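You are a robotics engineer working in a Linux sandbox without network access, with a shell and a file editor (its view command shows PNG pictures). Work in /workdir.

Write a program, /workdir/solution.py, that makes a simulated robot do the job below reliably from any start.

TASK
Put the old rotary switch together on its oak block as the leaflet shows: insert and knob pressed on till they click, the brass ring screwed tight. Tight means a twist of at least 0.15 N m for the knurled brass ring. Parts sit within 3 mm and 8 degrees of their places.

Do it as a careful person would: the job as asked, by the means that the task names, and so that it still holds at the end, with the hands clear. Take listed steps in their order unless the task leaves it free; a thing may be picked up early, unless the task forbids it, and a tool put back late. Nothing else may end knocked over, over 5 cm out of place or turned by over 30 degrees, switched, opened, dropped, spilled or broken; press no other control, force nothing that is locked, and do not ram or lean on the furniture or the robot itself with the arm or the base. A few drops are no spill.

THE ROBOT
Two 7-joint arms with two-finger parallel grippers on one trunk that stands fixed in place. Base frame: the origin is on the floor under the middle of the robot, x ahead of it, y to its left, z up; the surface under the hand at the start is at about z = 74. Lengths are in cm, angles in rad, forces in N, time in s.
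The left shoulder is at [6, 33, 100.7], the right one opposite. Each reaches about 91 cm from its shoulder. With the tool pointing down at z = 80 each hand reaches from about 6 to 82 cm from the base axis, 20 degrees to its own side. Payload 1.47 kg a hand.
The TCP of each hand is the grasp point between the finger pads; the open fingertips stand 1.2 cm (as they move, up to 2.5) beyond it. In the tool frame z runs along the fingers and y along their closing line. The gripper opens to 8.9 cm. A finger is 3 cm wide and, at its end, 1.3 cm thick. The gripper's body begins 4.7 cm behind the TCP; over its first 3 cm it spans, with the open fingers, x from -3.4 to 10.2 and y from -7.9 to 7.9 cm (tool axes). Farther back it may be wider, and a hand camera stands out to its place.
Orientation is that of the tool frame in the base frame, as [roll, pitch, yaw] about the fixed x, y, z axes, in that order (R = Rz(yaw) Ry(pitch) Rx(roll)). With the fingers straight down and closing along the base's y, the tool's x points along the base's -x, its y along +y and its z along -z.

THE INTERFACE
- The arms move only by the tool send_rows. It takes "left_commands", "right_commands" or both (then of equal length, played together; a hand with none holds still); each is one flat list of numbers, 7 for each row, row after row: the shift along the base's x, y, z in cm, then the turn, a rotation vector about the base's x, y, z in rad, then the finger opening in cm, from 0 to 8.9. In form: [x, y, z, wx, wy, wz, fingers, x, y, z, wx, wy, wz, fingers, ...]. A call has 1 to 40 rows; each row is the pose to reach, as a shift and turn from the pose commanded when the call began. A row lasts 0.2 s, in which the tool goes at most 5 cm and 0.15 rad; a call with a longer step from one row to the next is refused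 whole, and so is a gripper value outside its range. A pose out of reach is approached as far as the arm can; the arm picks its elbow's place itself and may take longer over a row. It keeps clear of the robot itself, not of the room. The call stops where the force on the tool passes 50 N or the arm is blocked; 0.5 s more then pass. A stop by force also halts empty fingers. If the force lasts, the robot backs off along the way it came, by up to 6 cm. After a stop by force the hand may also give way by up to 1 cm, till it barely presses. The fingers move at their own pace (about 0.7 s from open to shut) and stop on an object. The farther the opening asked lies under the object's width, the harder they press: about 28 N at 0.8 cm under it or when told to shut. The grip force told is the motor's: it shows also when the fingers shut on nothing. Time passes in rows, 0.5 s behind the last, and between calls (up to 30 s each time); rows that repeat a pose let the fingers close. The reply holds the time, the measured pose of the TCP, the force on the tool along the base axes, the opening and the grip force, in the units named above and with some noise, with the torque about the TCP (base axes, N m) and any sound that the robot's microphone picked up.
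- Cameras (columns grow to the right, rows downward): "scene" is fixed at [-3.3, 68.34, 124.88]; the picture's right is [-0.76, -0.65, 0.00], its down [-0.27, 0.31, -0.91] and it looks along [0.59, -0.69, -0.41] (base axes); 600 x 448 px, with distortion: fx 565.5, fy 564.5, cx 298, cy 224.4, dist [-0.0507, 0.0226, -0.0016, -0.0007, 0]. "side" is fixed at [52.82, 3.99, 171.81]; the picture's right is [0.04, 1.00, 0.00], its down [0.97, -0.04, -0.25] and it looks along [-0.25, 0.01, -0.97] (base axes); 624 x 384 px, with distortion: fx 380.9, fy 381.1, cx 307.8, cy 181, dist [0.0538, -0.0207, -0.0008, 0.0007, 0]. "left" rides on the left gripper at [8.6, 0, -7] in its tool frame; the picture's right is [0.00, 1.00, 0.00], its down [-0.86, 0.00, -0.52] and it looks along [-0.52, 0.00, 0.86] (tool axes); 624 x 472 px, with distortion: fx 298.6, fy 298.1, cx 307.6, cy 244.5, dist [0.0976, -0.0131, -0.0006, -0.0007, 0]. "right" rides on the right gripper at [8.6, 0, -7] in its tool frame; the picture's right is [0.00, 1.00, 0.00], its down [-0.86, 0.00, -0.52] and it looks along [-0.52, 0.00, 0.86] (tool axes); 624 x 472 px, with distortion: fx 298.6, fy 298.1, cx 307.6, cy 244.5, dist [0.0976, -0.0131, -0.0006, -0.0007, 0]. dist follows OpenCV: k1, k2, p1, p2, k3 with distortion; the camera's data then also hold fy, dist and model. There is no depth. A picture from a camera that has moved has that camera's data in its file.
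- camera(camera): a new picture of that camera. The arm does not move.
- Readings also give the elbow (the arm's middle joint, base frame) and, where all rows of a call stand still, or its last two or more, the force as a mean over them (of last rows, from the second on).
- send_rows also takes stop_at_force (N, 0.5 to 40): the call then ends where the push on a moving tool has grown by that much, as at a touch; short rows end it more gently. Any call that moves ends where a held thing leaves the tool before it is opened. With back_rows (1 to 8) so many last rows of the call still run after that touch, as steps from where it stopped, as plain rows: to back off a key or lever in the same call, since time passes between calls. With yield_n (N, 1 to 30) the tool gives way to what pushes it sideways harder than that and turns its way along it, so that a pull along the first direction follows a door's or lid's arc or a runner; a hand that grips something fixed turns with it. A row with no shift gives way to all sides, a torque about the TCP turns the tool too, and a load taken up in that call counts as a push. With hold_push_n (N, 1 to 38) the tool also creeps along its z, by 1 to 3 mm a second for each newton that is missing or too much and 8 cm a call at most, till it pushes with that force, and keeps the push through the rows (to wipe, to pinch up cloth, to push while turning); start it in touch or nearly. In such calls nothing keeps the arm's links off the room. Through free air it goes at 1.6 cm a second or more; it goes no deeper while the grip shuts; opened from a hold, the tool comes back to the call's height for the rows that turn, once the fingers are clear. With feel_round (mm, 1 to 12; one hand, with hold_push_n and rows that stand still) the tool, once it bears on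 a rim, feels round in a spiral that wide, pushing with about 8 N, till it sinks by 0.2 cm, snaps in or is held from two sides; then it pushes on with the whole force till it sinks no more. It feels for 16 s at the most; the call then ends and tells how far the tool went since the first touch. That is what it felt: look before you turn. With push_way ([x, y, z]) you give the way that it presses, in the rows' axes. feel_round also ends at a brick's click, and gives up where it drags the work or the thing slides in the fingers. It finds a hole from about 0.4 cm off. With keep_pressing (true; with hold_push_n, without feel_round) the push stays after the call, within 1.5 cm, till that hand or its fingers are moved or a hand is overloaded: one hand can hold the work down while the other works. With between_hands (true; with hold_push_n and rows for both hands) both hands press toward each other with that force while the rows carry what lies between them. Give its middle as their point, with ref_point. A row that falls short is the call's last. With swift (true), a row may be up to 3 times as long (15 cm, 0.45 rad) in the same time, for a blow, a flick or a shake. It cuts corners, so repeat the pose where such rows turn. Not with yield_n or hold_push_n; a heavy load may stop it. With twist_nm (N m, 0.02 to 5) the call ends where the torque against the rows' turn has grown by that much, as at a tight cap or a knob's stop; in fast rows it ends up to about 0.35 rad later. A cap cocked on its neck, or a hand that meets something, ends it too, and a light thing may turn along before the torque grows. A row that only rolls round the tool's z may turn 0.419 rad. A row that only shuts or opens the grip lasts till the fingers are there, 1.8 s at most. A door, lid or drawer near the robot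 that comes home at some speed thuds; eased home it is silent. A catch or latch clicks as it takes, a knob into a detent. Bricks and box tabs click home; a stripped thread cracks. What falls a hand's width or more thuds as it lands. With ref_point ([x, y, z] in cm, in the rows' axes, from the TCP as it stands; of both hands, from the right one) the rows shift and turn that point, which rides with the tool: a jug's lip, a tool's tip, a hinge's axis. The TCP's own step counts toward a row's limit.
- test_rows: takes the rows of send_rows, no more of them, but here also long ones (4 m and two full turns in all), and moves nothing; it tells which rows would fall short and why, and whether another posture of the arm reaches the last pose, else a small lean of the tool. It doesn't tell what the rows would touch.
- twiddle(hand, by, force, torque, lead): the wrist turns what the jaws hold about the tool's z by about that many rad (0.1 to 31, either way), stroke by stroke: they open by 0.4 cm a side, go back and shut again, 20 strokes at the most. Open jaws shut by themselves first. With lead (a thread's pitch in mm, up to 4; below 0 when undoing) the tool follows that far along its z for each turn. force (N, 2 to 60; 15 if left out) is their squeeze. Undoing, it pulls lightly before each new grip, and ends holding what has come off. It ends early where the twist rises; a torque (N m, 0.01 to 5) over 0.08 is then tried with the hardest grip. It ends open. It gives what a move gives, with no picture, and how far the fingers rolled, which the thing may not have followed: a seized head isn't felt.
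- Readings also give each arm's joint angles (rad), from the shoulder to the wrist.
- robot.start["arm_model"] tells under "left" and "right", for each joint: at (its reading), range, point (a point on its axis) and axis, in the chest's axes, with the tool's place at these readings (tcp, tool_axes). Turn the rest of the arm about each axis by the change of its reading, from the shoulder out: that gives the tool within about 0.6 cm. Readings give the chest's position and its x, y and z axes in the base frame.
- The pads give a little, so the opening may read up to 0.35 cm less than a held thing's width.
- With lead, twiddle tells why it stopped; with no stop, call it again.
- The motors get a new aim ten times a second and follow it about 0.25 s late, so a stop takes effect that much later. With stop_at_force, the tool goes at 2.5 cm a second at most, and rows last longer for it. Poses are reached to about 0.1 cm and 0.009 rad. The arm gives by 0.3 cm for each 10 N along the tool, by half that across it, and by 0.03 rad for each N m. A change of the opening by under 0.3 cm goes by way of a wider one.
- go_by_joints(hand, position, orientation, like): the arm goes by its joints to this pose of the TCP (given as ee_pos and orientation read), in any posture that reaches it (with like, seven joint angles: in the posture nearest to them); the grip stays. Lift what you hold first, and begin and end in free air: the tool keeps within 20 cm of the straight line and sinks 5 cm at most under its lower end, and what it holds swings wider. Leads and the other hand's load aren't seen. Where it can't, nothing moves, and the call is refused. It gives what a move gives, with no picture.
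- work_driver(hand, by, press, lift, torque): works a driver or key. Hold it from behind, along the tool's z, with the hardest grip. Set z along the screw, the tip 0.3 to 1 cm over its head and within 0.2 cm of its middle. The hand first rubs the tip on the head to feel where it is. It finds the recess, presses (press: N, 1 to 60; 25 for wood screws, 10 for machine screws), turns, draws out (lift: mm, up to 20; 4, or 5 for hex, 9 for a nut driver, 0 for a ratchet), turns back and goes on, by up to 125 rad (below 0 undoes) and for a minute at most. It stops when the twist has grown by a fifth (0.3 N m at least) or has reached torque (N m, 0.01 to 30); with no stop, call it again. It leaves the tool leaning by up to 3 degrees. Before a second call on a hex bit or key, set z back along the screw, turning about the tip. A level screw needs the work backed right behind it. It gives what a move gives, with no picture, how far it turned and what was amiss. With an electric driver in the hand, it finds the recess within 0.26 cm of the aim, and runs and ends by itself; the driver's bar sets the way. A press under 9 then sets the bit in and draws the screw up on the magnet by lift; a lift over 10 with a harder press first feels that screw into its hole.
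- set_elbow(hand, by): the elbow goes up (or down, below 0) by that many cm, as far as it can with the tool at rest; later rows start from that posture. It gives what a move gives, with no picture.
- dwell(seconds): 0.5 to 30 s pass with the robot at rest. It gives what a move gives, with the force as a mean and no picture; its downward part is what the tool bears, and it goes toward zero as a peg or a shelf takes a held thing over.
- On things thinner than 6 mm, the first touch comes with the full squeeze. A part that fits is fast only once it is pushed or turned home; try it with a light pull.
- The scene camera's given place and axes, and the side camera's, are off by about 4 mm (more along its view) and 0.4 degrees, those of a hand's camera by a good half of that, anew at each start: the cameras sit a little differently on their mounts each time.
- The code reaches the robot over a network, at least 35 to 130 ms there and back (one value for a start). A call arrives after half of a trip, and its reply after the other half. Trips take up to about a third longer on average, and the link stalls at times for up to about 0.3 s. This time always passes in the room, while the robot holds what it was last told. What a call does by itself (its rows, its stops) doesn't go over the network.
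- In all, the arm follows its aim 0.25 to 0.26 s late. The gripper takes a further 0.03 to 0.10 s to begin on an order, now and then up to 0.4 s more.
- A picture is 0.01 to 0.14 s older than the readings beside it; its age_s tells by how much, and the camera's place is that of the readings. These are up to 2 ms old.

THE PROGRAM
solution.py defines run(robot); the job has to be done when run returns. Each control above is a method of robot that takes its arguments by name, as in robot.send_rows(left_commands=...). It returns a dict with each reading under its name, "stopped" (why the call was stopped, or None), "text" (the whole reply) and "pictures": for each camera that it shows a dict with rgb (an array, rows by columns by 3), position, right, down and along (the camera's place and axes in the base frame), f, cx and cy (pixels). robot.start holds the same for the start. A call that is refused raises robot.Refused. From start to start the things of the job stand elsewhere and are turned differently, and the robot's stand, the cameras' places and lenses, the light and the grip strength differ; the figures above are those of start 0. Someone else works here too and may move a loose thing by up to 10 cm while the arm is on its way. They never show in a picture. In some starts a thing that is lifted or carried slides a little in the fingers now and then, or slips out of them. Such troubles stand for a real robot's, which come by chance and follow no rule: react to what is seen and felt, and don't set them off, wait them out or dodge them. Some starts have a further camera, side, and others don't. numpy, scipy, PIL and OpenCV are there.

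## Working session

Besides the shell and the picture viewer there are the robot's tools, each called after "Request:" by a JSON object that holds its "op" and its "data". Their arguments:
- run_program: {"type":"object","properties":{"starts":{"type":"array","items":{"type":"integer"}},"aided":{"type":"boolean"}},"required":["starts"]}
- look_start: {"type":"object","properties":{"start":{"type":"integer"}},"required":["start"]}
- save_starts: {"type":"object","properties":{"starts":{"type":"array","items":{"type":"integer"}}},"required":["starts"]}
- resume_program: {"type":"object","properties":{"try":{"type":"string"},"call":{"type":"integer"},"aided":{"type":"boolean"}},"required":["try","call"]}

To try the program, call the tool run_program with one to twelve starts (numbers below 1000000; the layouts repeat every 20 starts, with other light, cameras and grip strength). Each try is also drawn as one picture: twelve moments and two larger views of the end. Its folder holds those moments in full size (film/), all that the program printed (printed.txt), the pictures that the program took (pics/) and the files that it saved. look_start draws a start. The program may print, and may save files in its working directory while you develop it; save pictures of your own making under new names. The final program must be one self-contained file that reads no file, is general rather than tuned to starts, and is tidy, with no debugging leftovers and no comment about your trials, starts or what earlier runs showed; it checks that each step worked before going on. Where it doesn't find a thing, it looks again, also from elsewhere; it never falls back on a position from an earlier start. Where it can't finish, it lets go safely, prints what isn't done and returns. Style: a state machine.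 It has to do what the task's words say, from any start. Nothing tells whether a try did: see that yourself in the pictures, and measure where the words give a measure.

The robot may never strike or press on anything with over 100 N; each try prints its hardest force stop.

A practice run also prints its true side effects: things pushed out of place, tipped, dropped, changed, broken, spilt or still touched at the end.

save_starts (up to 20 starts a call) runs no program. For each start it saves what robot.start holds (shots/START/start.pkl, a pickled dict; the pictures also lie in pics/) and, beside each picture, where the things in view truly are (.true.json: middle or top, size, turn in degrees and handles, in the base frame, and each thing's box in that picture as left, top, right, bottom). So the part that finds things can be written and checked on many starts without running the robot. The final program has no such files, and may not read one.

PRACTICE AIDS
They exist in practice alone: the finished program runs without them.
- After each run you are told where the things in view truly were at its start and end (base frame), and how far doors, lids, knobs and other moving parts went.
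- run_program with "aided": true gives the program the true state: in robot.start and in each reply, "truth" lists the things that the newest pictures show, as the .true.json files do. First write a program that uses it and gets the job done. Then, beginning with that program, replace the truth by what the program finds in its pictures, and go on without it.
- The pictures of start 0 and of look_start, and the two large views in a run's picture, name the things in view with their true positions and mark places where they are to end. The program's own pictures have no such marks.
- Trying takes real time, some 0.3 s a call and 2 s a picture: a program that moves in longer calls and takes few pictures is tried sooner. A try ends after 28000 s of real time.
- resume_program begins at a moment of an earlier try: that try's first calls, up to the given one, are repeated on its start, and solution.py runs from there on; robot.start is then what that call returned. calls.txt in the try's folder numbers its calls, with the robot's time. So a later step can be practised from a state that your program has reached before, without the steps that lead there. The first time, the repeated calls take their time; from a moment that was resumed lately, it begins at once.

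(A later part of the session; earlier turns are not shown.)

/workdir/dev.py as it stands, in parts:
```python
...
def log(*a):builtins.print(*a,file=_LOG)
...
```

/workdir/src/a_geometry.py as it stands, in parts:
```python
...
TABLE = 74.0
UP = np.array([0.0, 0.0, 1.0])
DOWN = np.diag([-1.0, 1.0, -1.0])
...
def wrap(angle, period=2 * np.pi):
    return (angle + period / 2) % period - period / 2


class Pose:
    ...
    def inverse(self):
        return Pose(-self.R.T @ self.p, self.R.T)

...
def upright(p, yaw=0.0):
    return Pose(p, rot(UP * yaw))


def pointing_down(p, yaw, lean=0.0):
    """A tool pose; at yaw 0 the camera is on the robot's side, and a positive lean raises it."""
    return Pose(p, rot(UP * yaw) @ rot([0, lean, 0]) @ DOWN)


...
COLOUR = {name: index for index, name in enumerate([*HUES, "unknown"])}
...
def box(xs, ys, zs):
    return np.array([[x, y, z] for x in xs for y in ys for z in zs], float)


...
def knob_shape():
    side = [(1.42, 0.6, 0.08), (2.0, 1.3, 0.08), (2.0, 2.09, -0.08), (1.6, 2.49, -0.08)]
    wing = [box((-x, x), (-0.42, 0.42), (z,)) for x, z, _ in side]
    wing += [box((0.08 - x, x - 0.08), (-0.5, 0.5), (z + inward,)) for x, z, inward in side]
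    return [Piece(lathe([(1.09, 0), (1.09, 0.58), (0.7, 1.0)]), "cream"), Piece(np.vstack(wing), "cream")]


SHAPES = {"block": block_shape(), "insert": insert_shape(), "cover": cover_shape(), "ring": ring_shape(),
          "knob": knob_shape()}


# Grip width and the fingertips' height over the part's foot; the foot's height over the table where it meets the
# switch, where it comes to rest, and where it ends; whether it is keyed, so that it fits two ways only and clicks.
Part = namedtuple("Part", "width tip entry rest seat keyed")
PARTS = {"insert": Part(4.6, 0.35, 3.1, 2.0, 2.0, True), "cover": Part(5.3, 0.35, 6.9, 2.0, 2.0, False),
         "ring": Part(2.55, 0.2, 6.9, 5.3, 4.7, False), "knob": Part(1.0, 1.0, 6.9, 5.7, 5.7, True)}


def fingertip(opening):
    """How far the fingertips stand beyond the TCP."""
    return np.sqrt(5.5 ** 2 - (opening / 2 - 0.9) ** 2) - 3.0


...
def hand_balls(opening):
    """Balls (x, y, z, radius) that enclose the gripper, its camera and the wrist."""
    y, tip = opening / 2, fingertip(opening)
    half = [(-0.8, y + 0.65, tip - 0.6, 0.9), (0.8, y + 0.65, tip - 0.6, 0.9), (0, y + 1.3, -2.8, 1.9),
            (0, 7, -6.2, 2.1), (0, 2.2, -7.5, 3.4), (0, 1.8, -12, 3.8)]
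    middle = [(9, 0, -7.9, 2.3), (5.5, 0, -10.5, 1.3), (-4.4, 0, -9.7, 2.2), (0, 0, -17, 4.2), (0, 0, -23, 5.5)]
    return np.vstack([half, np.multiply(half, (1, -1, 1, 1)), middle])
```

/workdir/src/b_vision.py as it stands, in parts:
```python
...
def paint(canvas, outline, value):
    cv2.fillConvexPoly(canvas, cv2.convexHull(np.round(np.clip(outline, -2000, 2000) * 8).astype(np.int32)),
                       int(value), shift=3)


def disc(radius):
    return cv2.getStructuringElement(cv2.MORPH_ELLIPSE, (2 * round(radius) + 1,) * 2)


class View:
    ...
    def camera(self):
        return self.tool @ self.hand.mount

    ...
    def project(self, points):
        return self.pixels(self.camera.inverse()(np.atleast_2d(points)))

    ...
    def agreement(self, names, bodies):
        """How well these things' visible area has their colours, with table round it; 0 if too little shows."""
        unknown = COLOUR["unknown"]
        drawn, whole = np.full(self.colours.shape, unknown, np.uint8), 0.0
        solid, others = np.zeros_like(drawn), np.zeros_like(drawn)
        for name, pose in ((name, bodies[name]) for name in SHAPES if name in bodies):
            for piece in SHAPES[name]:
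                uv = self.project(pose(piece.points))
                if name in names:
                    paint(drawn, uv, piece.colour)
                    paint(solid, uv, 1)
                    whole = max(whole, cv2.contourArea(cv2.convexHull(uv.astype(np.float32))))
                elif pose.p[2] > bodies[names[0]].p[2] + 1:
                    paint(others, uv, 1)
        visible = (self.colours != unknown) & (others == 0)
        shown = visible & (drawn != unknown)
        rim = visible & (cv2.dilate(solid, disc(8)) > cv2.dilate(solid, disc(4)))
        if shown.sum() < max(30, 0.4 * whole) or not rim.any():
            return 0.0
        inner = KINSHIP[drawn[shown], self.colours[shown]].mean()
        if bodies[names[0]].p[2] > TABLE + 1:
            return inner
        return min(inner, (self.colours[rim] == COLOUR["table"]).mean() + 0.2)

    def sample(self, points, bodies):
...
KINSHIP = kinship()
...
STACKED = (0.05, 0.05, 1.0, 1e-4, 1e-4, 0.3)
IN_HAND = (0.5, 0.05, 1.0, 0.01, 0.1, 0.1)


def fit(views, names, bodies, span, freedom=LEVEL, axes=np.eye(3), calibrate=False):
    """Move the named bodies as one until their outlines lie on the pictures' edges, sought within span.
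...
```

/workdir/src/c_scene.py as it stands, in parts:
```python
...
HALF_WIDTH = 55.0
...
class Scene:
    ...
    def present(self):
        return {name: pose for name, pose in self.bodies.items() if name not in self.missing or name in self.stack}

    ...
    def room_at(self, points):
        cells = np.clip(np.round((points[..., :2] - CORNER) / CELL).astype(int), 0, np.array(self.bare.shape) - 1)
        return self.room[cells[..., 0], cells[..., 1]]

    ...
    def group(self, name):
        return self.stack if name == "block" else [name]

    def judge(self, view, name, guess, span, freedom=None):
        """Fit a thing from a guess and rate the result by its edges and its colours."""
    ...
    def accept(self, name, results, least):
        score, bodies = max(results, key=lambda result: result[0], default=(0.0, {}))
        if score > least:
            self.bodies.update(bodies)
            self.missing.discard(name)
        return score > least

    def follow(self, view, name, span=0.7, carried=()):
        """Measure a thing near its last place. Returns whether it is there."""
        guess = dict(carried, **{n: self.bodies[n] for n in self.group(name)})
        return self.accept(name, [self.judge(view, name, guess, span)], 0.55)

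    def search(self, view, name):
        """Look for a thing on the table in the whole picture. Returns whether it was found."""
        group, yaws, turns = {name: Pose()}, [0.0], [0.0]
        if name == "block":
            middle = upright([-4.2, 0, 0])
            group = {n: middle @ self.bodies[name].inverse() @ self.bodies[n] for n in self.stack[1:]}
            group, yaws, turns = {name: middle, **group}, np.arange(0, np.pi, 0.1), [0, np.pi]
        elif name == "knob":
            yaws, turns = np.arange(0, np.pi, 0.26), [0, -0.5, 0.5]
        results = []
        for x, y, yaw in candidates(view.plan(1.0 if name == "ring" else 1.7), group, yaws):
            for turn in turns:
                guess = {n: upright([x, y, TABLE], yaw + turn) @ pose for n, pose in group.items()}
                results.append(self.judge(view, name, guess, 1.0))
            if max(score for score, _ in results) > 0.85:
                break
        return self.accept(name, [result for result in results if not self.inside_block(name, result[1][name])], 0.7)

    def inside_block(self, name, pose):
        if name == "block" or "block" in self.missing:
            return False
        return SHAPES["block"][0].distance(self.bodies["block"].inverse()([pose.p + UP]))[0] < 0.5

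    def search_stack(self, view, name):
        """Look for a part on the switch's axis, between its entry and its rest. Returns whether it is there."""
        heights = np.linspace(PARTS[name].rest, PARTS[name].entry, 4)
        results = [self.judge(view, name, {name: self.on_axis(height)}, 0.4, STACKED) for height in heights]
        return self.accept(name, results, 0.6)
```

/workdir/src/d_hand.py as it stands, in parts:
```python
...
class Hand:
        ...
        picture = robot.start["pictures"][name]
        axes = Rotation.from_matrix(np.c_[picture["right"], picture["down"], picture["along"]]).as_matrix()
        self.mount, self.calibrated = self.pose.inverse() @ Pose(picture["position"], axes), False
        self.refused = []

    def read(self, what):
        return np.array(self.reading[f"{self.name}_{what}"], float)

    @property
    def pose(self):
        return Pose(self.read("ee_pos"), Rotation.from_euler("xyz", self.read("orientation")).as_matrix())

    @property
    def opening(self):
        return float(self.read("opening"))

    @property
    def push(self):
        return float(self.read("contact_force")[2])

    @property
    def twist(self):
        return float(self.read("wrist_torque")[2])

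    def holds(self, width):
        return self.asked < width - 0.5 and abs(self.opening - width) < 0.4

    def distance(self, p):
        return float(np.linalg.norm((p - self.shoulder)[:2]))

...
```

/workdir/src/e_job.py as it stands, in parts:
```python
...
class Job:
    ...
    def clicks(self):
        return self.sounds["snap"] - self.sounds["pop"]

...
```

View /workdir/tmp/g.png

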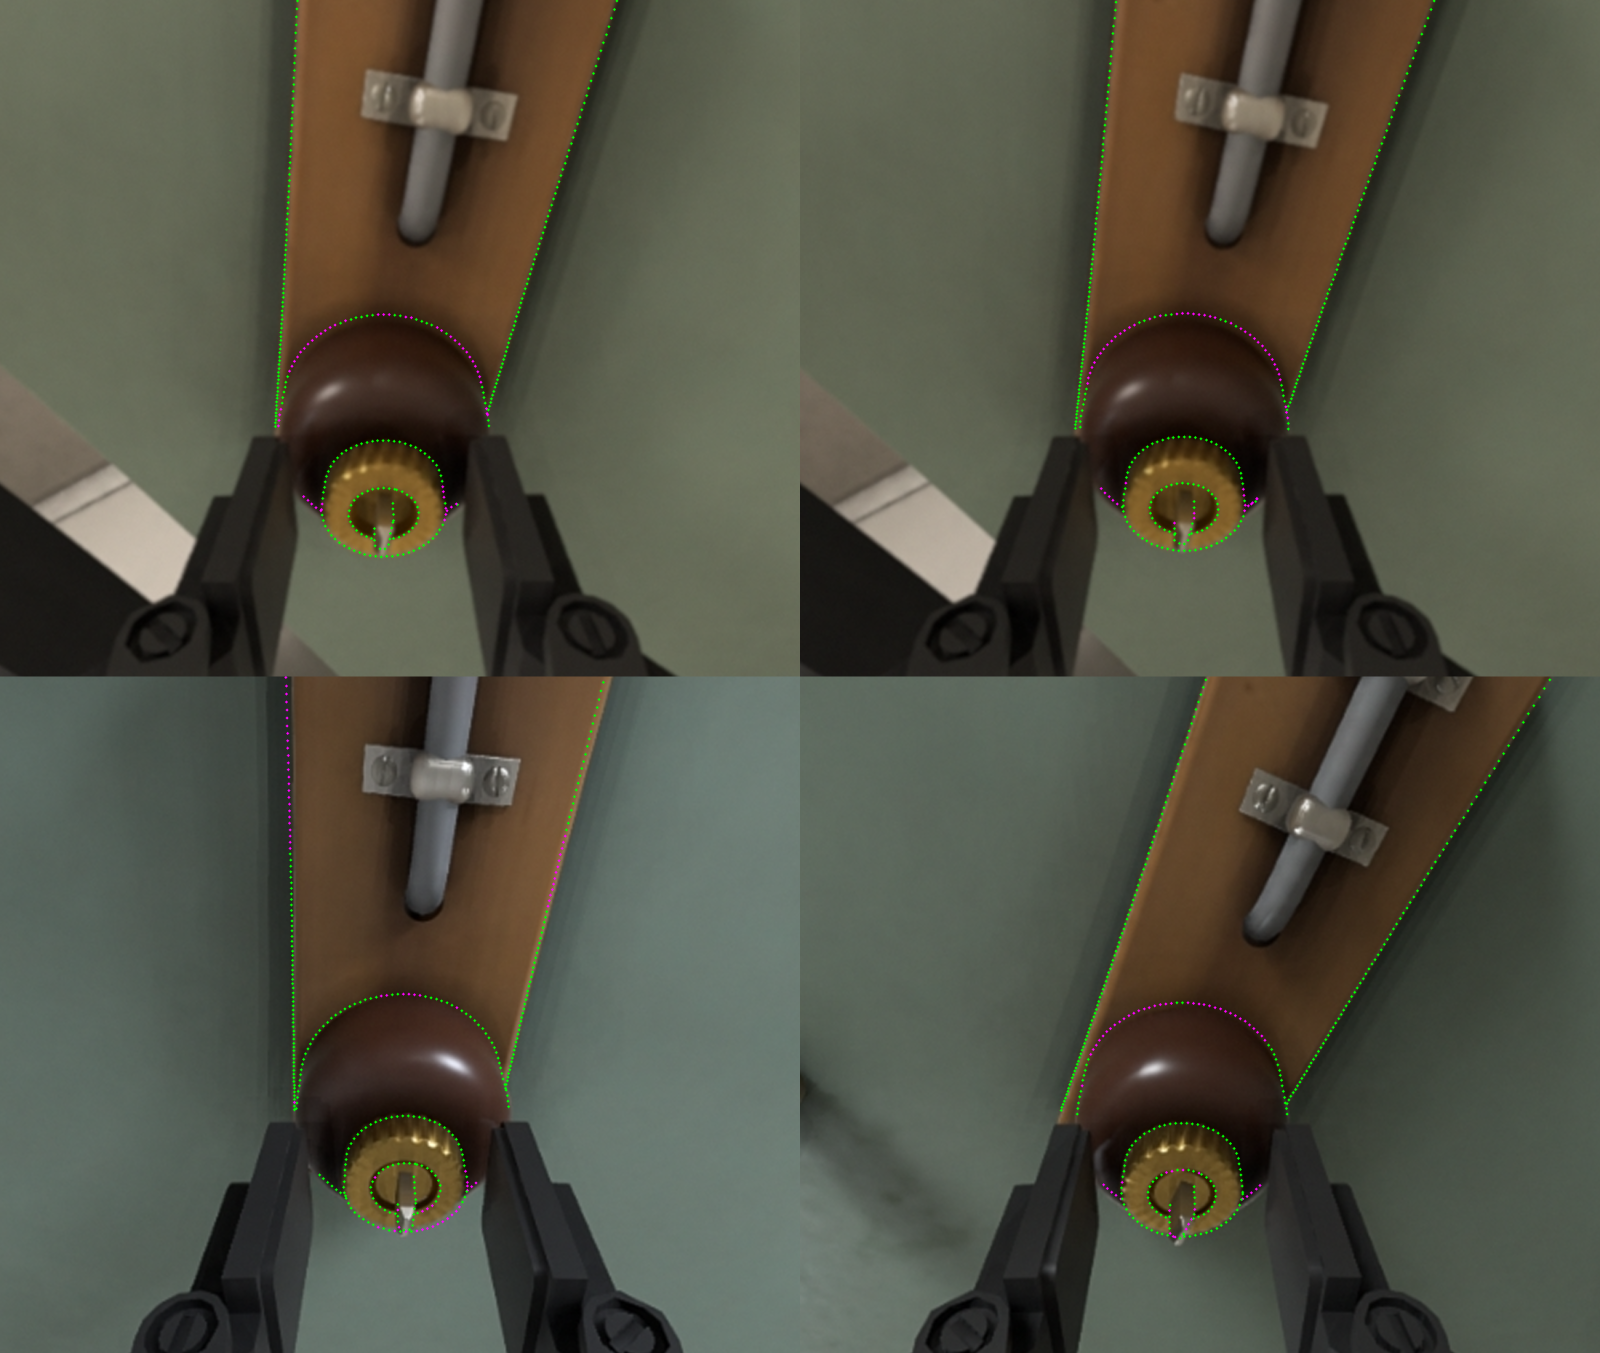

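```bash
cd /workdir && cp -r src src_032 && python - <<'E'
import re
def sub(f,a,b,n=1):
    s=open(f).read();assert s.count(a)>=1,(f,a);open(f,'w').write(s.replace(a,b,n))
A,B,C,D,E=['src/'+x for x in('a_geometry.py','b_vision.py','c_scene.py','d_hand.py','e_job.py')]

# ---- geometry
sub(A,'''    @property
    def lean(self):''','''    @property
    def tilt(self):
        return float(np.arccos(np.clip(self.R[2, 2], -1, 1)))

    @property
    def lean(self):''')
sub(A,'''# Grip width and the fingertips' height over the part's foot; the foot's height over the table where it meets the
# switch, where it comes to rest, and where it ends; whether it is keyed, so that it fits two ways only and clicks.
Part = namedtuple("Part", "width tip entry rest seat keyed")
PARTS = {"insert": Part(4.6, 0.35, 3.1, 2.0, 2.0, True), "cover": Part(5.3, 0.35, 6.9, 2.0, 2.0, False),
         "ring": Part(2.55, 0.2, 6.9, 5.3, 4.7, False), "knob": Part(1.0, 1.0, 6.9, 5.7, 5.7, True)}
''','''CLOUDS = {name: np.vstack([piece.points for piece in pieces if piece.solid]) for name, pieces in SHAPES.items()}
RING_TURNED_OVER = Pose([0, 0, 0.9], DOWN)

# Grip width; the heights over the part's foot of the fingertips, and between which its sides can be held; the foot's
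# height over the table where it meets the switch, where it comes to rest, and where it ends; whether it is keyed,
# so that it fits two ways only and clicks.
Part = namedtuple("Part", "width tip waist entry rest seat keyed")
PARTS = {"insert": Part(4.6, 0.35, (0.2, 1.4), 3.1, 2.0, 2.0, True),
         "cover": Part(5.3, 0.35, (0.1, 1.1), 6.9, 2.0, 2.0, False),
         "ring": Part(2.55, 0.2, (0.08, 0.82), 6.9, 5.3, 4.7, False),
         "knob": Part(1.0, 1.0, (1.4, 2.0), 6.9, 5.7, 5.7, True)}
''')
sub(A,'''"knob": knob_shape()}


CLOUDS''','''"knob": knob_shape()}
CLOUDS''')
sub(A,'''    half = [(-0.8, y + 0.65, tip - 0.6, 0.9), (0.8, y + 0.65, tip - 0.6, 0.9), (0, y + 1.3, -2.8, 1.9),
            (0, 7, -6.2, 2.1), (0, 2.2, -7.5, 3.4), (0, 1.8, -12, 3.8)]
''','''    half = [(*centre, 0.2) for centre in box(np.linspace(-1.3, 1.3, 4), (y + 0.2, y + 1.1), tip - np.r_[0.2, 1.2, 2.4])]
    half += [(0, y + 1.3, -2.8, 1.9), (0, 7, -6.2, 2.1), (0, 2.2, -7.5, 3.4), (0, 1.8, -12, 3.8)]
''')
open(A,'a').write('''

def reach_down(opening, lean):
    """How far the leaning hand reaches below its TCP."""
    x, _, z, radius = hand_balls(opening).T
    return (np.multiply.outer(np.cos(lean), z) - np.multiply.outer(np.sin(lean), x) + radius).max(-1)


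def regrips(name, body):
    """Ways to take a part that lies anyhow and to set it down better by leaning the hand, the best first.

    Each is a tool pose, the part's width there, and the lean to end with. A part on its head goes onto its side first.
    """
    targets = [0.0] if body.tilt < 2.4 else [-np.pi / 2, np.pi / 2]
    lean, aside, bite, target = (grid.ravel() for grid in np.meshgrid(
        np.linspace(-0.7, 1.1, 19), (-0.9, -0.5, -0.2, 0, 0.2, 0.5, 0.9), (0.3, 0.5, 0.9), targets))
    ways = []
    for yaw in np.arange(0, 2 * np.pi, 0.1):
        local = upright([0, 0, TABLE], yaw).inverse() @ body
        closing, cloud = abs(local.R[1]), local(CLOUDS[name])
        skew = np.arccos(min(1, closing.max() if name == "knob" else max(closing[2], np.hypot(*closing[:2]))))
        if skew > 0.45:
            continue
        width, ends = np.ptp(cloud[:, 1]), local(np.outer(PARTS[name].waist, UP))
        grip = ends[(np.c_[np.sin(lean), np.cos(lean)] @ ends[:, ::2].T).argmax(1)]
        depth = fingertip(width) - bite
        turn = wrap(target - np.arctan2(local.R[0, 2], local.R[2, 2])) * (closing[2] < 0.7)
        final = np.clip(lean + turn, -0.7, 1.15)
        raised = np.c_[-np.sin(final - lean), np.cos(final - lean)]
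        tcp = np.c_[grip[:, 0] + aside * np.cos(lean) + depth * np.sin(lean),
                    np.full(len(lean), cloud[:, 1].min() + width / 2),
                    grip[:, 2] - aside * np.sin(lean) + depth * np.cos(lean)]
        hanging = (raised * tcp[:, ::2]).sum(1) - (raised @ cloud[:, ::2].T).min(1)
        fall = np.maximum(reach_down(width, final) + 0.1 - hanging, 0)
        left = abs(np.arccos(np.clip(raised @ local.R[::2, 2], -1, 1)) - abs(target))
        cost = 3 * left + 1.5 * fall + 2 * skew - 0.6 * bite + 0.2 * (abs(aside) + lean ** 2 + final ** 2)
        free = tcp[:, 2] - reach_down(width, lean) > 0.1
        ways += [(*row, yaw, width) for row in np.c_[cost, tcp, lean, final][free]]
    for _, x, y, z, first, last, yaw, width in sorted(ways):
        yield upright([0, 0, TABLE], yaw) @ pointing_down([x, y, z], 0, first), width, last
''')

# ---- vision
sub(B,'''        solid, others = np.zeros_like(drawn), np.zeros_like(drawn)
''','''        solid, others, above = (np.zeros_like(drawn) for _ in range(3))
''')
sub(B,'''                elif pose.p[2] > bodies[names[0]].p[2] + 1:
                    paint(others, uv, 1)
        visible = (self.colours != unknown) & (others == 0)
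        shown = visible & (drawn != unknown)
        rim = visible & (cv2.dilate(solid, disc(8)) > cv2.dilate(solid, disc(4)))
        if shown.sum() < max(30, 0.4 * whole) or not rim.any():
            return 0.0
        inner = KINSHIP[drawn[shown], self.colours[shown]].mean()
        if bodies[names[0]].p[2] > TABLE + 1:
            return inner
        return min(inner, (self.colours[rim] == COLOUR["table"]).mean() + 0.2)
''','''                else:
                    paint(above if pose.p[2] > bodies[names[0]].p[2] + 1 else others, uv, 1)
        visible = (self.colours != unknown) & (above == 0)
        shown = visible & (drawn != unknown)
        rim = visible & (cv2.dilate(solid, disc(8)) > cv2.dilate(solid | others, disc(4)))
        if shown.sum() < max(30, 0.4 * whole):
            return 0.0
        inner = KINSHIP[drawn[shown], self.colours[shown]].mean()
        return min(inner, (self.colours[rim] == COLOUR["table"]).mean() + 0.2) if rim.sum() > 50 else inner

    def patches(self, name, bodies):
        """The place and the area of each patch that has a part's colour and belongs to none of these bodies."""
        own = SHAPES[name][0].colour
        kin = [COLOUR["white"], COLOUR["cream"]] if own in (COLOUR["white"], COLOUR["cream"]) else [own]
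        mask = np.isin(self.colours, kin).astype(np.uint8)
        for piece, pose in ((piece, pose) for other, pose in bodies.items() for piece in SHAPES[other]):
            if piece.colour in kin:
                paint(mask, self.project(pose(piece.points)), 0)
        _, _, stats, middles = cv2.connectedComponentsWithStats(cv2.morphologyEx(mask, cv2.MORPH_OPEN, disc(1)))
        for area, middle in zip(stats[1:, cv2.CC_STAT_AREA], middles[1:]):
            flat = cv2.undistortPoints(((middle - self.centre) / self.f)[None, None], np.eye(3), self.dist)
            ray = self.camera.R @ np.r_[flat.ravel(), 1]
            depth = (self.camera.p[2] - TABLE - 1.5) / max(-ray[2], 0.1)
            yield self.camera.p + depth * ray, area * depth ** 2 / self.f.prod() / np.linalg.norm(ray)
''')
sub(B,'''IN_HAND = (0.5, 0.05, 1.0, 0.01, 0.1, 0.1)
''','''IN_HAND = (0.005, 0.05, 1.0, 0.01, 0.1, 0.1)
FREE = (1.0, 1.0, 1.0, 0.5, 0.5, 0.5)
''')
open(B,'a').write('''

def attitudes(views, name, spot, count=6, swarm=250):
    """Different poses of a part near a spot that keep it within its colours in all the pictures, by a random climb."""
    pieces, random = [piece for piece in SHAPES[name] if piece.solid], np.random.default_rng(0)
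    cloud = np.vstack([piece.points[::len(piece.points) // 40 * 2 + 1] for piece in pieces])
    centre, likeness = cloud.mean(0), KINSHIP[[piece.colour for piece in pieces]].max(0)
    likeness[COLOUR["unknown"]] = 0.4
    fields = [sum(cv2.GaussianBlur(likeness[view.colours], (0, 0), blur) for blur in (1.5, 4, 15)) for view in views]

    def rate(places, turns):
        points = ((cloud - centre) @ turns.transpose(0, 2, 1) + places[:, None]).reshape(-1, 3)
        maps = (view.project(points).reshape(swarm, -1, 2).astype(np.float32) for view in views)
        return sum(cv2.remap(field, uv, None, cv2.INTER_LINEAR).mean(1) for field, uv in zip(fields, maps))

    places, turns, scores = np.tile(spot, (swarm, 1)), np.tile(np.eye(3), (swarm, 1, 1)), np.zeros(swarm)
    for spread in np.r_[2, 2, np.geomspace(1, 0.05, 90)]:
        new_places = places + random.normal(0, spread, (swarm, 3))
        new_turns = Rotation.from_rotvec(random.normal(0, spread, (swarm, 3))).as_matrix() @ turns
        new_scores = rate(new_places, new_turns)
        better = new_scores > scores
        places[better], turns[better], scores[better] = new_places[better], new_turns[better], new_scores[better]
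    found, axes = [], slice(0 if name == "knob" else 2, 3)
    for pose in (Pose(places[k] - turns[k] @ centre, turns[k]) for k in np.argsort(-scores)):
        if len(found) < count and all(np.linalg.norm(pose.p - other.p) > 1
                                      or abs(np.diag(pose.R.T @ other.R)[axes]).min() < 0.9 for other in found):
            found.append(pose)
    return found
''')

# ---- scene
sub(C,'''        guess = dict(carried, **{n: self.bodies[n] for n in self.group(name)})
        return self.accept(name, [self.judge(view, name, guess, span)], 0.55)
''','''        results, last = [], self.bodies[name]
        for turn in (0, -0.1, 0.1) if name == "block" else (0,):
            motion = last @ upright([0, 0, 0], turn) @ last.inverse()
            guess = dict(carried, **{n: motion @ self.bodies[n] for n in self.group(name)})
            results.append(self.judge(view, name, guess, span))
            if results[-1][0] > 0.8:
                break
        return self.accept(name, results, 0.55)
''')
sub(C,'''        heights = np.linspace(PARTS[name].rest, PARTS[name].entry, 4)
''','''        heights = np.linspace(PARTS[name].seat, PARTS[name].entry, 5)
''')
open(C,'a').write('''
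    def strays(self, view, name):
        """Places on the table where a part may lie anyhow, the likeliest first."""
        size, last = ConvexHull(CLOUDS[name]).area / 5, self.bodies.get(name, Pose(view.camera.p)).p
        others = {other: pose for other, pose in self.present.items() if other != name}
        spots = [(abs(np.log(area / size)) + np.linalg.norm((spot - last)[:2]) / 15, tuple(spot))
                 for spot, area in view.patches(name, others)
                 if 0.2 < area / size < 2.5 and self.room_at(spot) > 0 and spot[0] > 18 and abs(spot[1]) < HALF_WIDTH]
        return [np.array(spot) for _, spot in sorted(spots)]

    def search_anyhow(self, views, name, spot):
        """Look for a part near a spot in any attitude, in pictures from several sides. Returns whether it is there."""
        results = []
        for guess in attitudes(views, name, spot):
            if name == "ring" and guess.tilt > np.pi / 2:
                guess = guess @ RING_TURNED_OVER
            bodies, quality = fit(views, [name], {**self.present, name: guess}, 0.4, FREE)
            colour = np.sort([view.agreement([name], bodies) for view in views])[-2:].mean()
            pose = bodies[name]
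            low, near_block = pose(CLOUDS[name])[:, 2].min() - TABLE, self.gap_to_block(pose(CLOUDS[name])) < 0.5
            if low < -0.5 or low > 0.6 and not (near_block or np.linalg.norm((pose.p - self.bodies["block"].p)[:2]) < 3):
                continue
            if name == "ring" and name in self.bodies and pose.R[:, 2] @ self.bodies[name].R[:, 2] < -0.7:
                pose = pose @ RING_TURNED_OVER
            if pose.tilt < 0.1:
                pose = upright([*pose.p[:2], TABLE if low < 0.6 else pose.p[2]], pose.yaw)
            results.append((min(quality, colour + 0.15), {name: pose}))
        return self.accept(name, results, 0.55)
''')
sub(C,'''        return self.accept(name, [result for result in results if not self.inside_block(name, result[1][name])], 0.7)

    def inside_block(self, name, pose):
        if name == "block" or "block" in self.missing:
            return False
        return SHAPES["block"][0].distance(self.bodies["block"].inverse()([pose.p + UP]))[0] < 0.5
''','''        if name != "block" and "block" not in self.missing:
            results = [result for result in results if self.gap_to_block([result[1][name].p + UP]) > 0.5]
        return self.accept(name, results, 0.7)

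    def gap_to_block(self, points):
        local = self.bodies["block"].inverse()(points)
        return min(piece.distance(local).min() for piece in SHAPES["block"] if piece.solid)
''')

# ---- hand
sub(D,'''    def holds(self, width):
        return self.asked < width - 0.5 and abs(self.opening - width) < 0.4
''','''    @property
    def holding(self):
        return self.opening > self.asked + 0.6

    def holds(self, width):
        return self.holding and abs(self.opening - width) < 0.4
''')
E
grep -n "" src/e_job.py | sed -n 1,12p
```

```text
1:
2:
3:# ---------------------------------------------------------------- the job
4:
5:HOVER = 9.2
6:TRIES = 14
7:
8:PITCH = 0.1
9:FREE_TURNS = 5.75
10:STROKE = 4.2
11:TIGHT, FIRM = 0.17, 0.28
12:
```

Request:
{"op": "run_program", "data": {"starts": [0,1,3,8,9,10,12,15,16,17,18,19], "aided": true}}

```text
start 0: the program ran to its end; ended at 724 s after 460 calls; force stops 0; side effects: pressed on wallx- with the arm or base; picture: runs/033_start0/film.png
truly, at the start (base frame, cm): oak switch block middle [35.3, 6.5, 75.5], turned -89.0 degrees; round switch cover middle [47.0, -7.0, 75.3], turned -103.0 degrees; porcelain switch insert middle [27.0, 9.2, 76.4], turned 18.0 degrees; knurled brass ring middle [42.3, 6.8, 74.4], turned -22.0 degrees; cream wing knob middle [46.7, -18.6, 75.2], turned 126.0 degrees; switch leaflet middle [70.2, 11.7, 87.3], turned -81.0 degrees
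truly, at the end (base frame, cm): oak switch block middle [35.3, 6.5, 75.5], turned -89.0 degrees; round switch cover middle [47.0, -7.0, 75.3], turned -103.0 degrees; porcelain switch insert middle [41.3, -15.7, 76.4], turned 71.0 degrees; knurled brass ring middle [42.3, 6.8, 74.4], turned -22.0 degrees; cream wing knob middle [46.7, -18.6, 75.2], turned 126.0 degrees; two-hole fuse cover middle [35.0, 56.0, 75.8], turned -8.0 degrees; porcelain fuse cap middle [49.0, 59.0, 75.6], turned 90.0 degrees
insert: dropped on purpose
insert: stopped (right hand): the arm was blocked (forearm on something outside); the commanded pose is now the measured one
insert: stopped (right hand): the arm was blocked (forearm on something outside); the commanded pose is now the measured one
insert: stopped (right hand): the arm was blocked (forearm on something outside); the commanded pose is now the measured one
insert: stopped (right hand): the arm was blocked (forearm on something outside); the commanded pose is now the measured one
insert: stopped (right hand): the arm was blocked (forearm on something outside); the commanded pose is now the measured one
insert: stopped (right hand): the arm was blocked; the commanded pose is now the measured one
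insert: stopped (right hand): the arm was blocked (forearm on something outside); the commanded pose is now the measured one
insert: stopped (right hand): the arm was blocked (forearm on something outside); the commanded pose is now the measured one
insert: stopped (right hand): the arm was blocked (forearm on something outside); the commanded pose is now the measured one
insert: stopped (right hand): the arm was blocked (forearm on something outside); the commanded pose is now the measured one
insert: stopped (right hand): the arm was blocked (forearm on something outside); the commanded pose is now the measured one
insert: stopped (right hand): the arm was blocked (forearm on something outside); the commanded pose is now the measured one
insert: stopped (right hand): the arm was blocked (forearm on something outside); the commanded pose is now the measured one
Not done: insert, cover, ring, screw, knob, check
sounds {} real 822 sim 724.4 pics 124

start 1: the program ran to its end; ended at 2766 s after 1988 calls; force stops 0; side effects: none; picture: runs/033_start1/film.png
truly, at the start (base frame, cm): oak switch block middle [42.5, -4.0, 75.5], turned -29.0 degrees; round switch cover middle [41.9, -17.8, 75.3], turned -92.0 degrees; porcelain switch insert middle [38.7, 8.3, 76.4], turned -94.0 degrees; knurled brass ring middle [30.0, 0.0, 74.4], turned 71.0 degrees; cream wing knob middle [30.9, -14.9, 75.2], turned 178.0 degrees; switch leaflet middle [68.9, 8.2, 87.3], turned -94.0 degrees
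truly, at the end (base frame, cm): oak switch block middle [42.4, -4.1, 75.5], turned -28.0 degrees; round switch cover middle [39.5, 9.3, 75.3], turned 74.0 degrees; porcelain switch insert middle [38.6, -2.0, 78.5], turned 151.0 degrees; knurled brass ring middle [30.0, 0.0, 74.4], turned 71.0 degrees; cream wing knob middle [30.9, -14.9, 75.2], turned 178.0 degrees; two-hole fuse cover middle [35.0, 56.0, 75.8], turned -8.0 degrees; porcelain fuse cap middle [49.0, 59.0, 75.6], turned 90.0 degrees
insert: the insert is not between the fingers
insert: out of reach
insert: the insert is nowhere to be seen
insert: dropped on purpose
insert: the insert is nowhere to be seen
cover: dropped on purpose
cover: stopped (right hand): the arm was blocked (forearm on something outside); the commanded pose is now the measured one
cover: stopped (right hand): the arm was blocked; the commanded pose is now the measured one
cover: stopped (right hand): the arm was blocked; the commanded pose is now the measured one
cover: stopped (right hand): the arm was blocked; the commanded pose is now the measured one
cover: stopped (right hand): the arm was blocked (forearm on something outside); the commanded pose is now the measured one
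cover: stopped (right hand): the arm was blocked; the commanded pose is now the measured one
cover: stopped (right hand): the arm was blocked; the commanded pose is now the measured one
cover: stopped (right hand): the arm was blocked (forearm on something outside); the commanded pose is now the measured one
cover: stopped (right hand): the arm was blocked (forearm on something outside); the commanded pose is now the measured one
cover: stopped (right hand): the arm was blocked; the commanded pose is now the measured one
cover: stopped (right hand): the arm was blocked; the commanded pose is now the measured one
cover: the cover is nowhere to be seen
Not done: cover, ring, screw, knob, check
sounds {'heard': 1, 'snap': 1} real 2709 sim 2766.4 pics 480

start 3: the program ran to its end; ended at 1859 s after 1241 calls; force stops 0; side effects: none; picture: runs/033_start3/film.png
truly, at the start (base frame, cm): oak switch block middle [51.4, -7.1, 75.5], turned -14.0 degrees; round switch cover middle [56.9, 6.7, 75.3], turned 157.0 degrees; porcelain switch insert middle [58.6, 24.4, 76.4], turned 143.0 degrees; knurled brass ring middle [31.3, 29.7, 74.4], turned -167.0 degrees; cream wing knob middle [37.6, -15.4, 75.2], turned -56.0 degrees; porcelain fuse cap middle [54.0, 59.0, 75.6], turned 90.0 degrees; two-hole fuse cover middle [40.0, 56.0, 75.8], turned -8.0 degrees; switch leaflet middle [75.4, 7.6, 87.3], turned -88.0 degrees
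truly, at the end (base frame, cm): oak switch block middle [51.4, -7.2, 75.5], turned -14.0 degrees; round switch cover middle [56.9, 6.7, 75.3], turned 157.0 degrees; porcelain switch insert middle [46.4, 9.3, 75.5], turned 134.0 degrees; knurled brass ring middle [31.3, 29.7, 74.4], turned -167.0 degrees; cream wing knob middle [37.6, -15.4, 75.2], turned -56.0 degrees; two-hole fuse cover middle [40.0, 56.0, 75.8], turned -8.0 degrees; porcelain fuse cap middle [54.0, 59.0, 75.6], turned 90.0 degrees
insert: dropped on purpose
insert: the insert is nowhere to be seen
insert: the insert is nowhere to be seen
insert: the insert is nowhere to be seen
Not done: insert, cover, ring, screw, knob, check
sounds {} real 1946 sim 1858.5 pics 325

start 8: the program ran to its end; ended at 119 s after 76 calls; force stops 0; side effects: none; picture: runs/033_start8/film.png
truly, at the start (base frame, cm): oak switch block middle [38.9, -19.6, 75.5], turned 52.0 degrees; round switch cover middle [46.6, 1.2, 75.3], turned 136.0 degrees; porcelain switch insert middle [38.3, 13.8, 76.4], turned -161.0 degrees; knurled brass ring middle [57.4, 21.6, 74.4], turned -32.0 degrees; cream wing knob middle [38.7, 0.2, 75.2], turned -114.0 degrees; switch leaflet middle [72.6, 8.3, 87.3], turned -87.0 degrees
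truly, at the end (base frame, cm): oak switch block middle [38.9, -19.6, 75.5], turned 52.0 degrees; round switch cover middle [46.6, 1.2, 75.3], turned 136.0 degrees; porcelain switch insert middle [38.0, -18.9, 78.9], turned -28.0 degrees; knurled brass ring middle [57.4, 21.6, 74.4], turned -32.0 degrees; cream wing knob middle [38.7, 0.2, 75.2], turned -114.0 degrees; two-hole fuse cover middle [40.0, 61.0, 75.8], turned -8.0 degrees
insert: dropped on purpose
insert: stopped (right hand): the arm was blocked (forearm on something outside); the commanded pose is now the measured one
insert: stopped (right hand): the arm was blocked (forearm on something outside); the commanded pose is now the measured one
insert: stopped (right hand): the arm was blocked (forearm on something outside); the commanded pose is now the measured one
insert: stopped (right hand): the arm was blocked (forearm on something outside); the commanded pose is now the measured one
insert: stopped (right hand): the arm was blocked (forearm on something outside); the commanded pose is now the measured one
insert: stopped (right hand): the arm was blocked (forearm on something outside); the commanded pose is now the measured one
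insert: stopped (right hand): the arm was blocked; the commanded pose is now the measured one
insert: stopped (right hand): the arm was blocked (forearm on something outside); the commanded pose is now the measured one
insert: stopped (right hand): the arm was blocked (forearm on something outside); the commanded pose is now the measured one
insert: stopped (right hand): the arm was blocked (forearm on something outside); the commanded pose is now the measured one
insert: stopped (right hand): the arm was blocked (forearm on something outside); the commanded pose is now the measured one
insert: stopped (right hand): the arm was blocked (forearm on something outside); the commanded pose is now the measured one
insert: stopped (right hand): the arm was blocked (forearm on something outside); the commanded pose is now the measured one
Not done: insert, cover, ring, screw, knob, check
sounds {} real 105 sim 119.1 pics 10

start 9: the program ran to its end; ended at 1686 s after 999 calls; force stops 0; side effects: none; picture: runs/033_start9/film.png
truly, at the start (base frame, cm): oak switch block middle [53.3, 4.1, 75.5], turned -139.0 degrees; round switch cover middle [39.1, -5.8, 75.3], turned -75.0 degrees; porcelain switch insert middle [37.2, 3.8, 76.4], turned 124.0 degrees; knurled brass ring middle [31.4, -11.6, 74.4], turned -177.0 degrees; cream wing knob middle [30.7, -0.3, 75.2], turned 97.0 degrees; two-hole fuse cover middle [40.0, 51.0, 75.8], turned -8.0 degrees; switch leaflet middle [74.5, -8.2, 87.3], turned -95.0 degrees; porcelain fuse cap middle [54.0, 54.0, 75.6], turned 90.0 degrees
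truly, at the end (base frame, cm): oak switch block middle [53.3, 4.1, 75.5], turned -139.0 degrees; round switch cover middle [56.5, 6.9, 77.4], turned -4.0 degrees; porcelain switch insert middle [56.5, 7.0, 78.5], turned -138.0 degrees; knurled brass ring middle [54.0, 2.4, 76.4], turned -135.0 degrees; cream wing knob middle [30.7, -0.3, 75.2], turned 97.0 degrees; two-hole fuse cover middle [40.0, 51.0, 75.8], turned -8.0 degrees; porcelain fuse cap middle [54.0, 54.0, 75.6], turned 90.0 degrees
insert: dropped on purpose
insert: the insert is nowhere to be seen
cover: dropped on purpose
cover: the cover is nowhere to be seen
ring: dropped on purpose
ring: there is no room to take the ring
ring: there is no room to take the ring
ring: there is no room to take the ring
ring: there is no room to take the ring
ring: there is no room to take the ring
ring: there is no room to take the ring
ring: there is no room to take the ring
ring: there is no room to take the ring
ring: there is no room to take the ring
ring: there is no room to take the ring
ring: there is no room to take the ring
ring: there is no room to take the ring
ring: there is no room to take the ring
Not done: ring, screw, knob, check
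sounds {'heard': 1, 'snap': 1} real 1958 sim 1686.2 pics 247

start 10: the program ran to its end; ended at 2682 s after 1747 calls; force stops 0; side effects: none; picture: runs/033_start10/film.png
truly, at the start (base frame, cm): oak switch block middle [35.2, -3.7, 75.5], turned 163.0 degrees; round switch cover middle [28.5, -18.2, 75.3], turned 52.0 degrees; porcelain switch insert middle [52.9, 12.6, 76.4], turned 77.0 degrees; knurled brass ring middle [44.9, -18.7, 74.4], turned 39.0 degrees; cream wing knob middle [52.2, -18.3, 75.2], turned 146.0 degrees; switch leaflet middle [71.0, -4.8, 87.3], turned -86.0 degrees
truly, at the end (base frame, cm): oak switch block middle [35.2, -3.7, 75.5], turned 163.0 degrees; round switch cover middle [28.5, -18.2, 75.3], turned 52.0 degrees; porcelain switch insert middle [47.4, -21.9, 76.3], turned 47.0 degrees; knurled brass ring middle [44.9, -18.7, 74.4], turned 39.0 degrees; cream wing knob middle [49.8, -8.3, 74.8], turned -147.0 degrees; two-hole fuse cover middle [40.0, 51.0, 75.8], turned -8.0 degrees; porcelain fuse cap middle [54.0, 54.0, 75.6], turned 90.0 degrees
insert: dropped on purpose
insert: the insert is nowhere to be seen
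insert: the insert is not in sight
insert: the insert is not in sight
insert: the insert is not in sight
insert: the insert is not in sight
insert: the insert is not in sight
insert: the insert is not in sight
insert: the insert is not in sight
insert: the insert is not in sight
Not done: insert, cover, ring, screw, knob, check
sounds {} real 2708 sim 2682.2 pics 426

start 12: the program ran to its end; ended at 971 s after 644 calls; force stops 0; side effects: none; picture: runs/033_start12/film.png
truly, at the start (base frame, cm): oak switch block middle [41.3, -16.4, 75.5], turned 61.0 degrees; round switch cover middle [48.2, -33.2, 75.3], turned 60.0 degrees; porcelain switch insert middle [55.4, -13.4, 76.4], turned 7.0 degrees; knurled brass ring middle [58.0, -4.3, 74.4], turned -102.0 degrees; cream wing knob middle [52.2, -5.6, 75.2], turned 131.0 degrees; switch leaflet middle [75.0, -6.9, 87.3], turned -92.0 degrees
truly, at the end (base frame, cm): oak switch block middle [41.2, -16.4, 75.5], turned 60.0 degrees; round switch cover middle [45.5, 8.9, 75.3], turned 67.0 degrees; porcelain switch insert middle [39.0, -20.1, 78.5], turned -119.0 degrees; knurled brass ring middle [58.0, -4.3, 74.4], turned -102.0 degrees; cream wing knob middle [52.2, -5.6, 75.2], turned 131.0 degrees; two-hole fuse cover middle [45.0, 46.0, 75.8], turned -8.0 degrees
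insert: it found no way there; nothing moved
cover: dropped on purpose
cover: the cover is nowhere to be seen
cover: the cover is not in sight
cover: the cover is not in sight
cover: the cover is not between the fingers
cover: the cover is nowhere to be seen
Not done: cover, ring, screw, knob, check
sounds {'heard': 1, 'snap': 1} real 999 sim 971.0 pics 153

start 15: the program ran to its end; ended at 1637 s after 1090 calls; force stops 0; side effects: pressed on wallx- with the arm or base; picture: runs/033_start15/film.png
truly, at the start (base frame, cm): oak switch block middle [43.5, 20.3, 75.5], turned -145.0 degrees; round switch cover middle [50.5, 0.1, 75.3], turned -108.0 degrees; porcelain switch insert middle [28.7, -0.9, 76.4], turned 119.0 degrees; knurled brass ring middle [26.1, 15.3, 74.4], turned -115.0 degrees; cream wing knob middle [35.4, -12.1, 75.2], turned -101.0 degrees; switch leaflet middle [70.0, 2.9, 87.3], turned -90.0 degrees; two-hole fuse cover middle [35.0, 56.0, 75.8], turned -8.0 degrees
truly, at the end (base frame, cm): oak switch block middle [43.5, 20.3, 75.5], turned -145.0 degrees; round switch cover middle [50.5, 0.1, 75.3], turned -108.0 degrees; porcelain switch insert middle [49.7, -13.3, 76.4], turned -128.0 degrees; knurled brass ring middle [26.1, 15.3, 74.4], turned -115.0 degrees; cream wing knob middle [35.4, -12.1, 75.2], turned -101.0 degrees; two-hole fuse cover middle [35.0, 56.0, 75.8], turned -8.0 degrees; porcelain fuse cap middle [49.0, 59.0, 75.6], turned 90.0 degrees
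insert: dropped on purpose
insert: stopped (right hand): the arm was blocked (forearm on something outside); the commanded pose is now the measured one
insert: stopped (right hand): the arm was blocked (forearm on something outside); the commanded pose is now the measured one
insert: stopped (right hand): the arm was blocked (forearm on something outside); the commanded pose is now the measured one
insert: stopped (right hand): the arm was blocked (forearm on something outside); the commanded pose is now the measured one
insert: stopped (right hand): the arm was blocked (forearm on something outside); the commanded pose is now the measured one
insert: stopped (right hand): the arm was blocked (forearm on something outside); the commanded pose is now the measured one
insert: stopped (right hand): the arm was blocked (forearm on something outside); the commanded pose is now the measured one
insert: stopped (right hand): the arm was blocked (forearm on something outside); the commanded pose is now the measured one
insert: stopped (right hand): the arm was blocked (forearm on something outside); the commanded pose is now the measured one
insert: stopped (right hand): the arm was blocked; the commanded pose is now the measured one
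insert: stopped (right hand): the arm was blocked (forearm on something outside); the commanded pose is now the measured one
insert: stopped (right hand): the arm was blocked (forearm on something outside); the commanded pose is now the measured one
insert: stopped (right hand): the arm was blocked (forearm on something outside); the commanded pose is now the measured one
Not done: insert, cover, ring, screw, knob, check
sounds {} real 1666 sim 1637.4 pics 257

start 16: the program ran to its end; ended at 2990 s after 2013 calls; force stops 0; side effects: none; picture: runs/033_start16/film.png
truly, at the start (base frame, cm): oak switch block middle [33.1, 1.2, 75.5], turned -99.0 degrees; round switch cover middle [38.1, -18.9, 75.3], turned -172.0 degrees; porcelain switch insert middle [47.3, 8.0, 76.4], turned 35.0 degrees; knurled brass ring middle [32.2, 13.0, 74.4], turned 149.0 degrees; cream wing knob middle [42.1, -11.0, 75.2], turned 124.0 degrees; switch leaflet middle [69.9, -1.0, 87.3], turned -83.0 degrees; two-hole fuse cover middle [35.0, 46.0, 75.8], turned -8.0 degrees; porcelain fuse cap middle [49.0, 49.0, 75.6], turned 90.0 degrees
truly, at the end (base frame, cm): oak switch block middle [33.2, 1.2, 75.5], turned -99.0 degrees; round switch cover middle [38.1, -18.9, 75.3], turned -172.0 degrees; porcelain switch insert middle [21.2, -1.2, 6.9], turned -53.0 degrees; knurled brass ring middle [32.2, 13.0, 74.4], turned 149.0 degrees; cream wing knob middle [42.1, -11.0, 75.2], turned 124.0 degrees; two-hole fuse cover middle [35.0, 46.0, 75.8], turned -8.0 degrees
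insert: dropped on purpose
insert: the insert is nowhere to be seen
insert: the insert is not in sight
insert: there is no room to take the insert
insert: the insert is nowhere to be seen
insert: the insert is nowhere to be seen
Not done: insert, cover, ring, screw, knob, check
sounds {'heard': 1, 'thud': 2} real 3184 sim 2990.2 pics 461

start 17: the program ran to its end; ended at 1289 s after 870 calls; force stops 0; side effects: none; picture: runs/033_start17/film.png
truly, at the start (base frame, cm): oak switch block middle [54.5, -13.3, 75.5], turned -26.0 degrees; round switch cover middle [39.6, -32.5, 75.3], turned -102.0 degrees; porcelain switch insert middle [53.0, 3.7, 76.4], turned -1.0 degrees; knurled brass ring middle [39.1, 6.5, 74.4], turned 97.0 degrees; cream wing knob middle [39.1, -8.2, 75.2], turned 145.0 degrees
truly, at the end (base frame, cm): oak switch block middle [54.5, -13.3, 75.5], turned -26.0 degrees; round switch cover middle [39.6, -32.5, 75.3], turned -102.0 degrees; porcelain switch insert middle [45.7, 1.5, 75.4], turned 108.0 degrees; knurled brass ring middle [39.1, 6.5, 74.4], turned 97.0 degrees; cream wing knob middle [39.1, -8.2, 75.2], turned 145.0 degrees; two-hole fuse cover middle [45.0, 46.0, 75.8], turned -8.0 degrees; porcelain fuse cap middle [59.0, 49.0, 75.6], turned 90.0 degrees
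insert: dropped on purpose
insert: the insert is nowhere to be seen
insert: the insert is not in sight
insert: the insert is not in sight
insert: the insert is not in sight
insert: the insert is not in sight
insert: the insert is not in sight
insert: the insert is not in sight
insert: the insert is not in sight
insert: the insert is not in sight
Not done: insert, cover, ring, screw, knob, check
sounds {} real 1392 sim 1288.7 pics 215

start 18: the program ran to its end; ended at 1046 s after 716 calls; force stops 0; side effects: none; picture: runs/033_start18/film.png
truly, at the start (base frame, cm): oak switch block middle [43.5, -15.7, 75.5], turned 73.0 degrees; round switch cover middle [31.7, -15.2, 75.3], turned 77.0 degrees; porcelain switch insert middle [37.5, 23.5, 76.4], turned 135.0 degrees; knurled brass ring middle [35.0, 7.9, 74.4], turned 155.0 degrees; cream wing knob middle [47.5, 8.3, 75.2], turned 3.0 degrees; switch leaflet middle [69.5, -2.7, 87.3], turned -94.0 degrees
truly, at the end (base frame, cm): oak switch block middle [43.5, -15.7, 75.5], turned 73.0 degrees; round switch cover middle [31.5, -15.2, 75.3], turned 77.0 degrees; porcelain switch insert middle [35.0, -15.9, 76.3], turned -151.0 degrees; knurled brass ring middle [35.0, 7.9, 74.4], turned 155.0 degrees; cream wing knob middle [47.5, 8.3, 75.2], turned 3.0 degrees; two-hole fuse cover middle [35.0, 56.0, 75.8], turned -8.0 degrees; porcelain fuse cap middle [49.0, 59.0, 75.6], turned 90.0 degrees
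insert: dropped on purpose
insert: the insert is nowhere to be seen
insert: the insert is not in sight
insert: stopped (right hand): the arm was blocked (forearm on something outside); the commanded pose is now the measured one
insert: stopped (right hand): the arm was blocked (forearm on something outside); the commanded pose is now the measured one
insert: stopped (right hand): the arm was blocked (forearm on something outside); the commanded pose is now the measured one
insert: stopped (right hand): the arm was blocked; the commanded pose is now the measured one
insert: stopped (right hand): the arm was blocked (forearm on something outside); the commanded pose is now the measured one
insert: stopped (right hand): the arm was blocked; the commanded pose is now the measured one
insert: stopped (right hand): the arm was blocked (forearm on something outside); the commanded pose is now the measured one
Not done: insert, cover, ring, screw, knob, check
sounds {} real 1143 sim 1045.7 pics 150

start 19: the program ran to its end; ended at 3880 s after 2685 calls; force stops 0; side effects: none; picture: runs/033_start19/film.png
truly, at the start (base frame, cm): oak switch block middle [43.6, -5.2, 75.5], turned -84.0 degrees; round switch cover middle [53.0, -3.5, 75.3], turned 0.0 degrees; porcelain switch insert middle [42.1, 11.8, 76.4], turned -132.0 degrees; knurled brass ring middle [56.2, -13.0, 74.4], turned 71.0 degrees; cream wing knob middle [32.3, -14.5, 75.2], turned 156.0 degrees; switch leaflet middle [73.2, -10.6, 87.3], turned -90.0 degrees; two-hole fuse cover middle [40.0, 46.0, 75.8], turned -8.0 degrees; porcelain fuse cap middle [54.0, 49.0, 75.6], turned 90.0 degrees
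truly, at the end (base frame, cm): oak switch block middle [43.8, -5.6, 75.5], turned -97.0 degrees; round switch cover middle [44.4, -1.4, 77.4], turned -44.0 degrees; porcelain switch insert middle [44.4, -1.4, 78.5], turned 83.0 degrees; knurled brass ring middle [44.4, -1.4, 79.2], turned 47.0 degrees; cream wing knob middle [16.3, -8.1, 5.8], turned -92.0 degrees; two-hole fuse cover middle [40.0, 46.0, 75.8], turned -8.0 degrees; porcelain fuse cap middle [54.0, 49.0, 75.6], turned 90.0 degrees; slate fuse board middle [44.0, 67.0, 77.1], turned -92.0 degrees
insert: it found no way there; nothing moved
cover: dropped on purpose
cover: the cover is nowhere to be seen
ring: it found no way there; nothing moved
knob: the knob is not in sight
knob: dropped on purpose
knob: there is no room to take the knob
knob: there is no room to take the knob
knob: there is no room to take the knob
knob: there is no room to take the knob
knob: the knob is nowhere to be seen
knob: the pictures of the block disagree
knob: there is no room to take the knob
knob: the knob is nowhere to be seen
Not done: knob, check
sounds {'heard': 2, 'snap': 1, 'thud': 1} real 4206 sim 3879.7 pics 663
```

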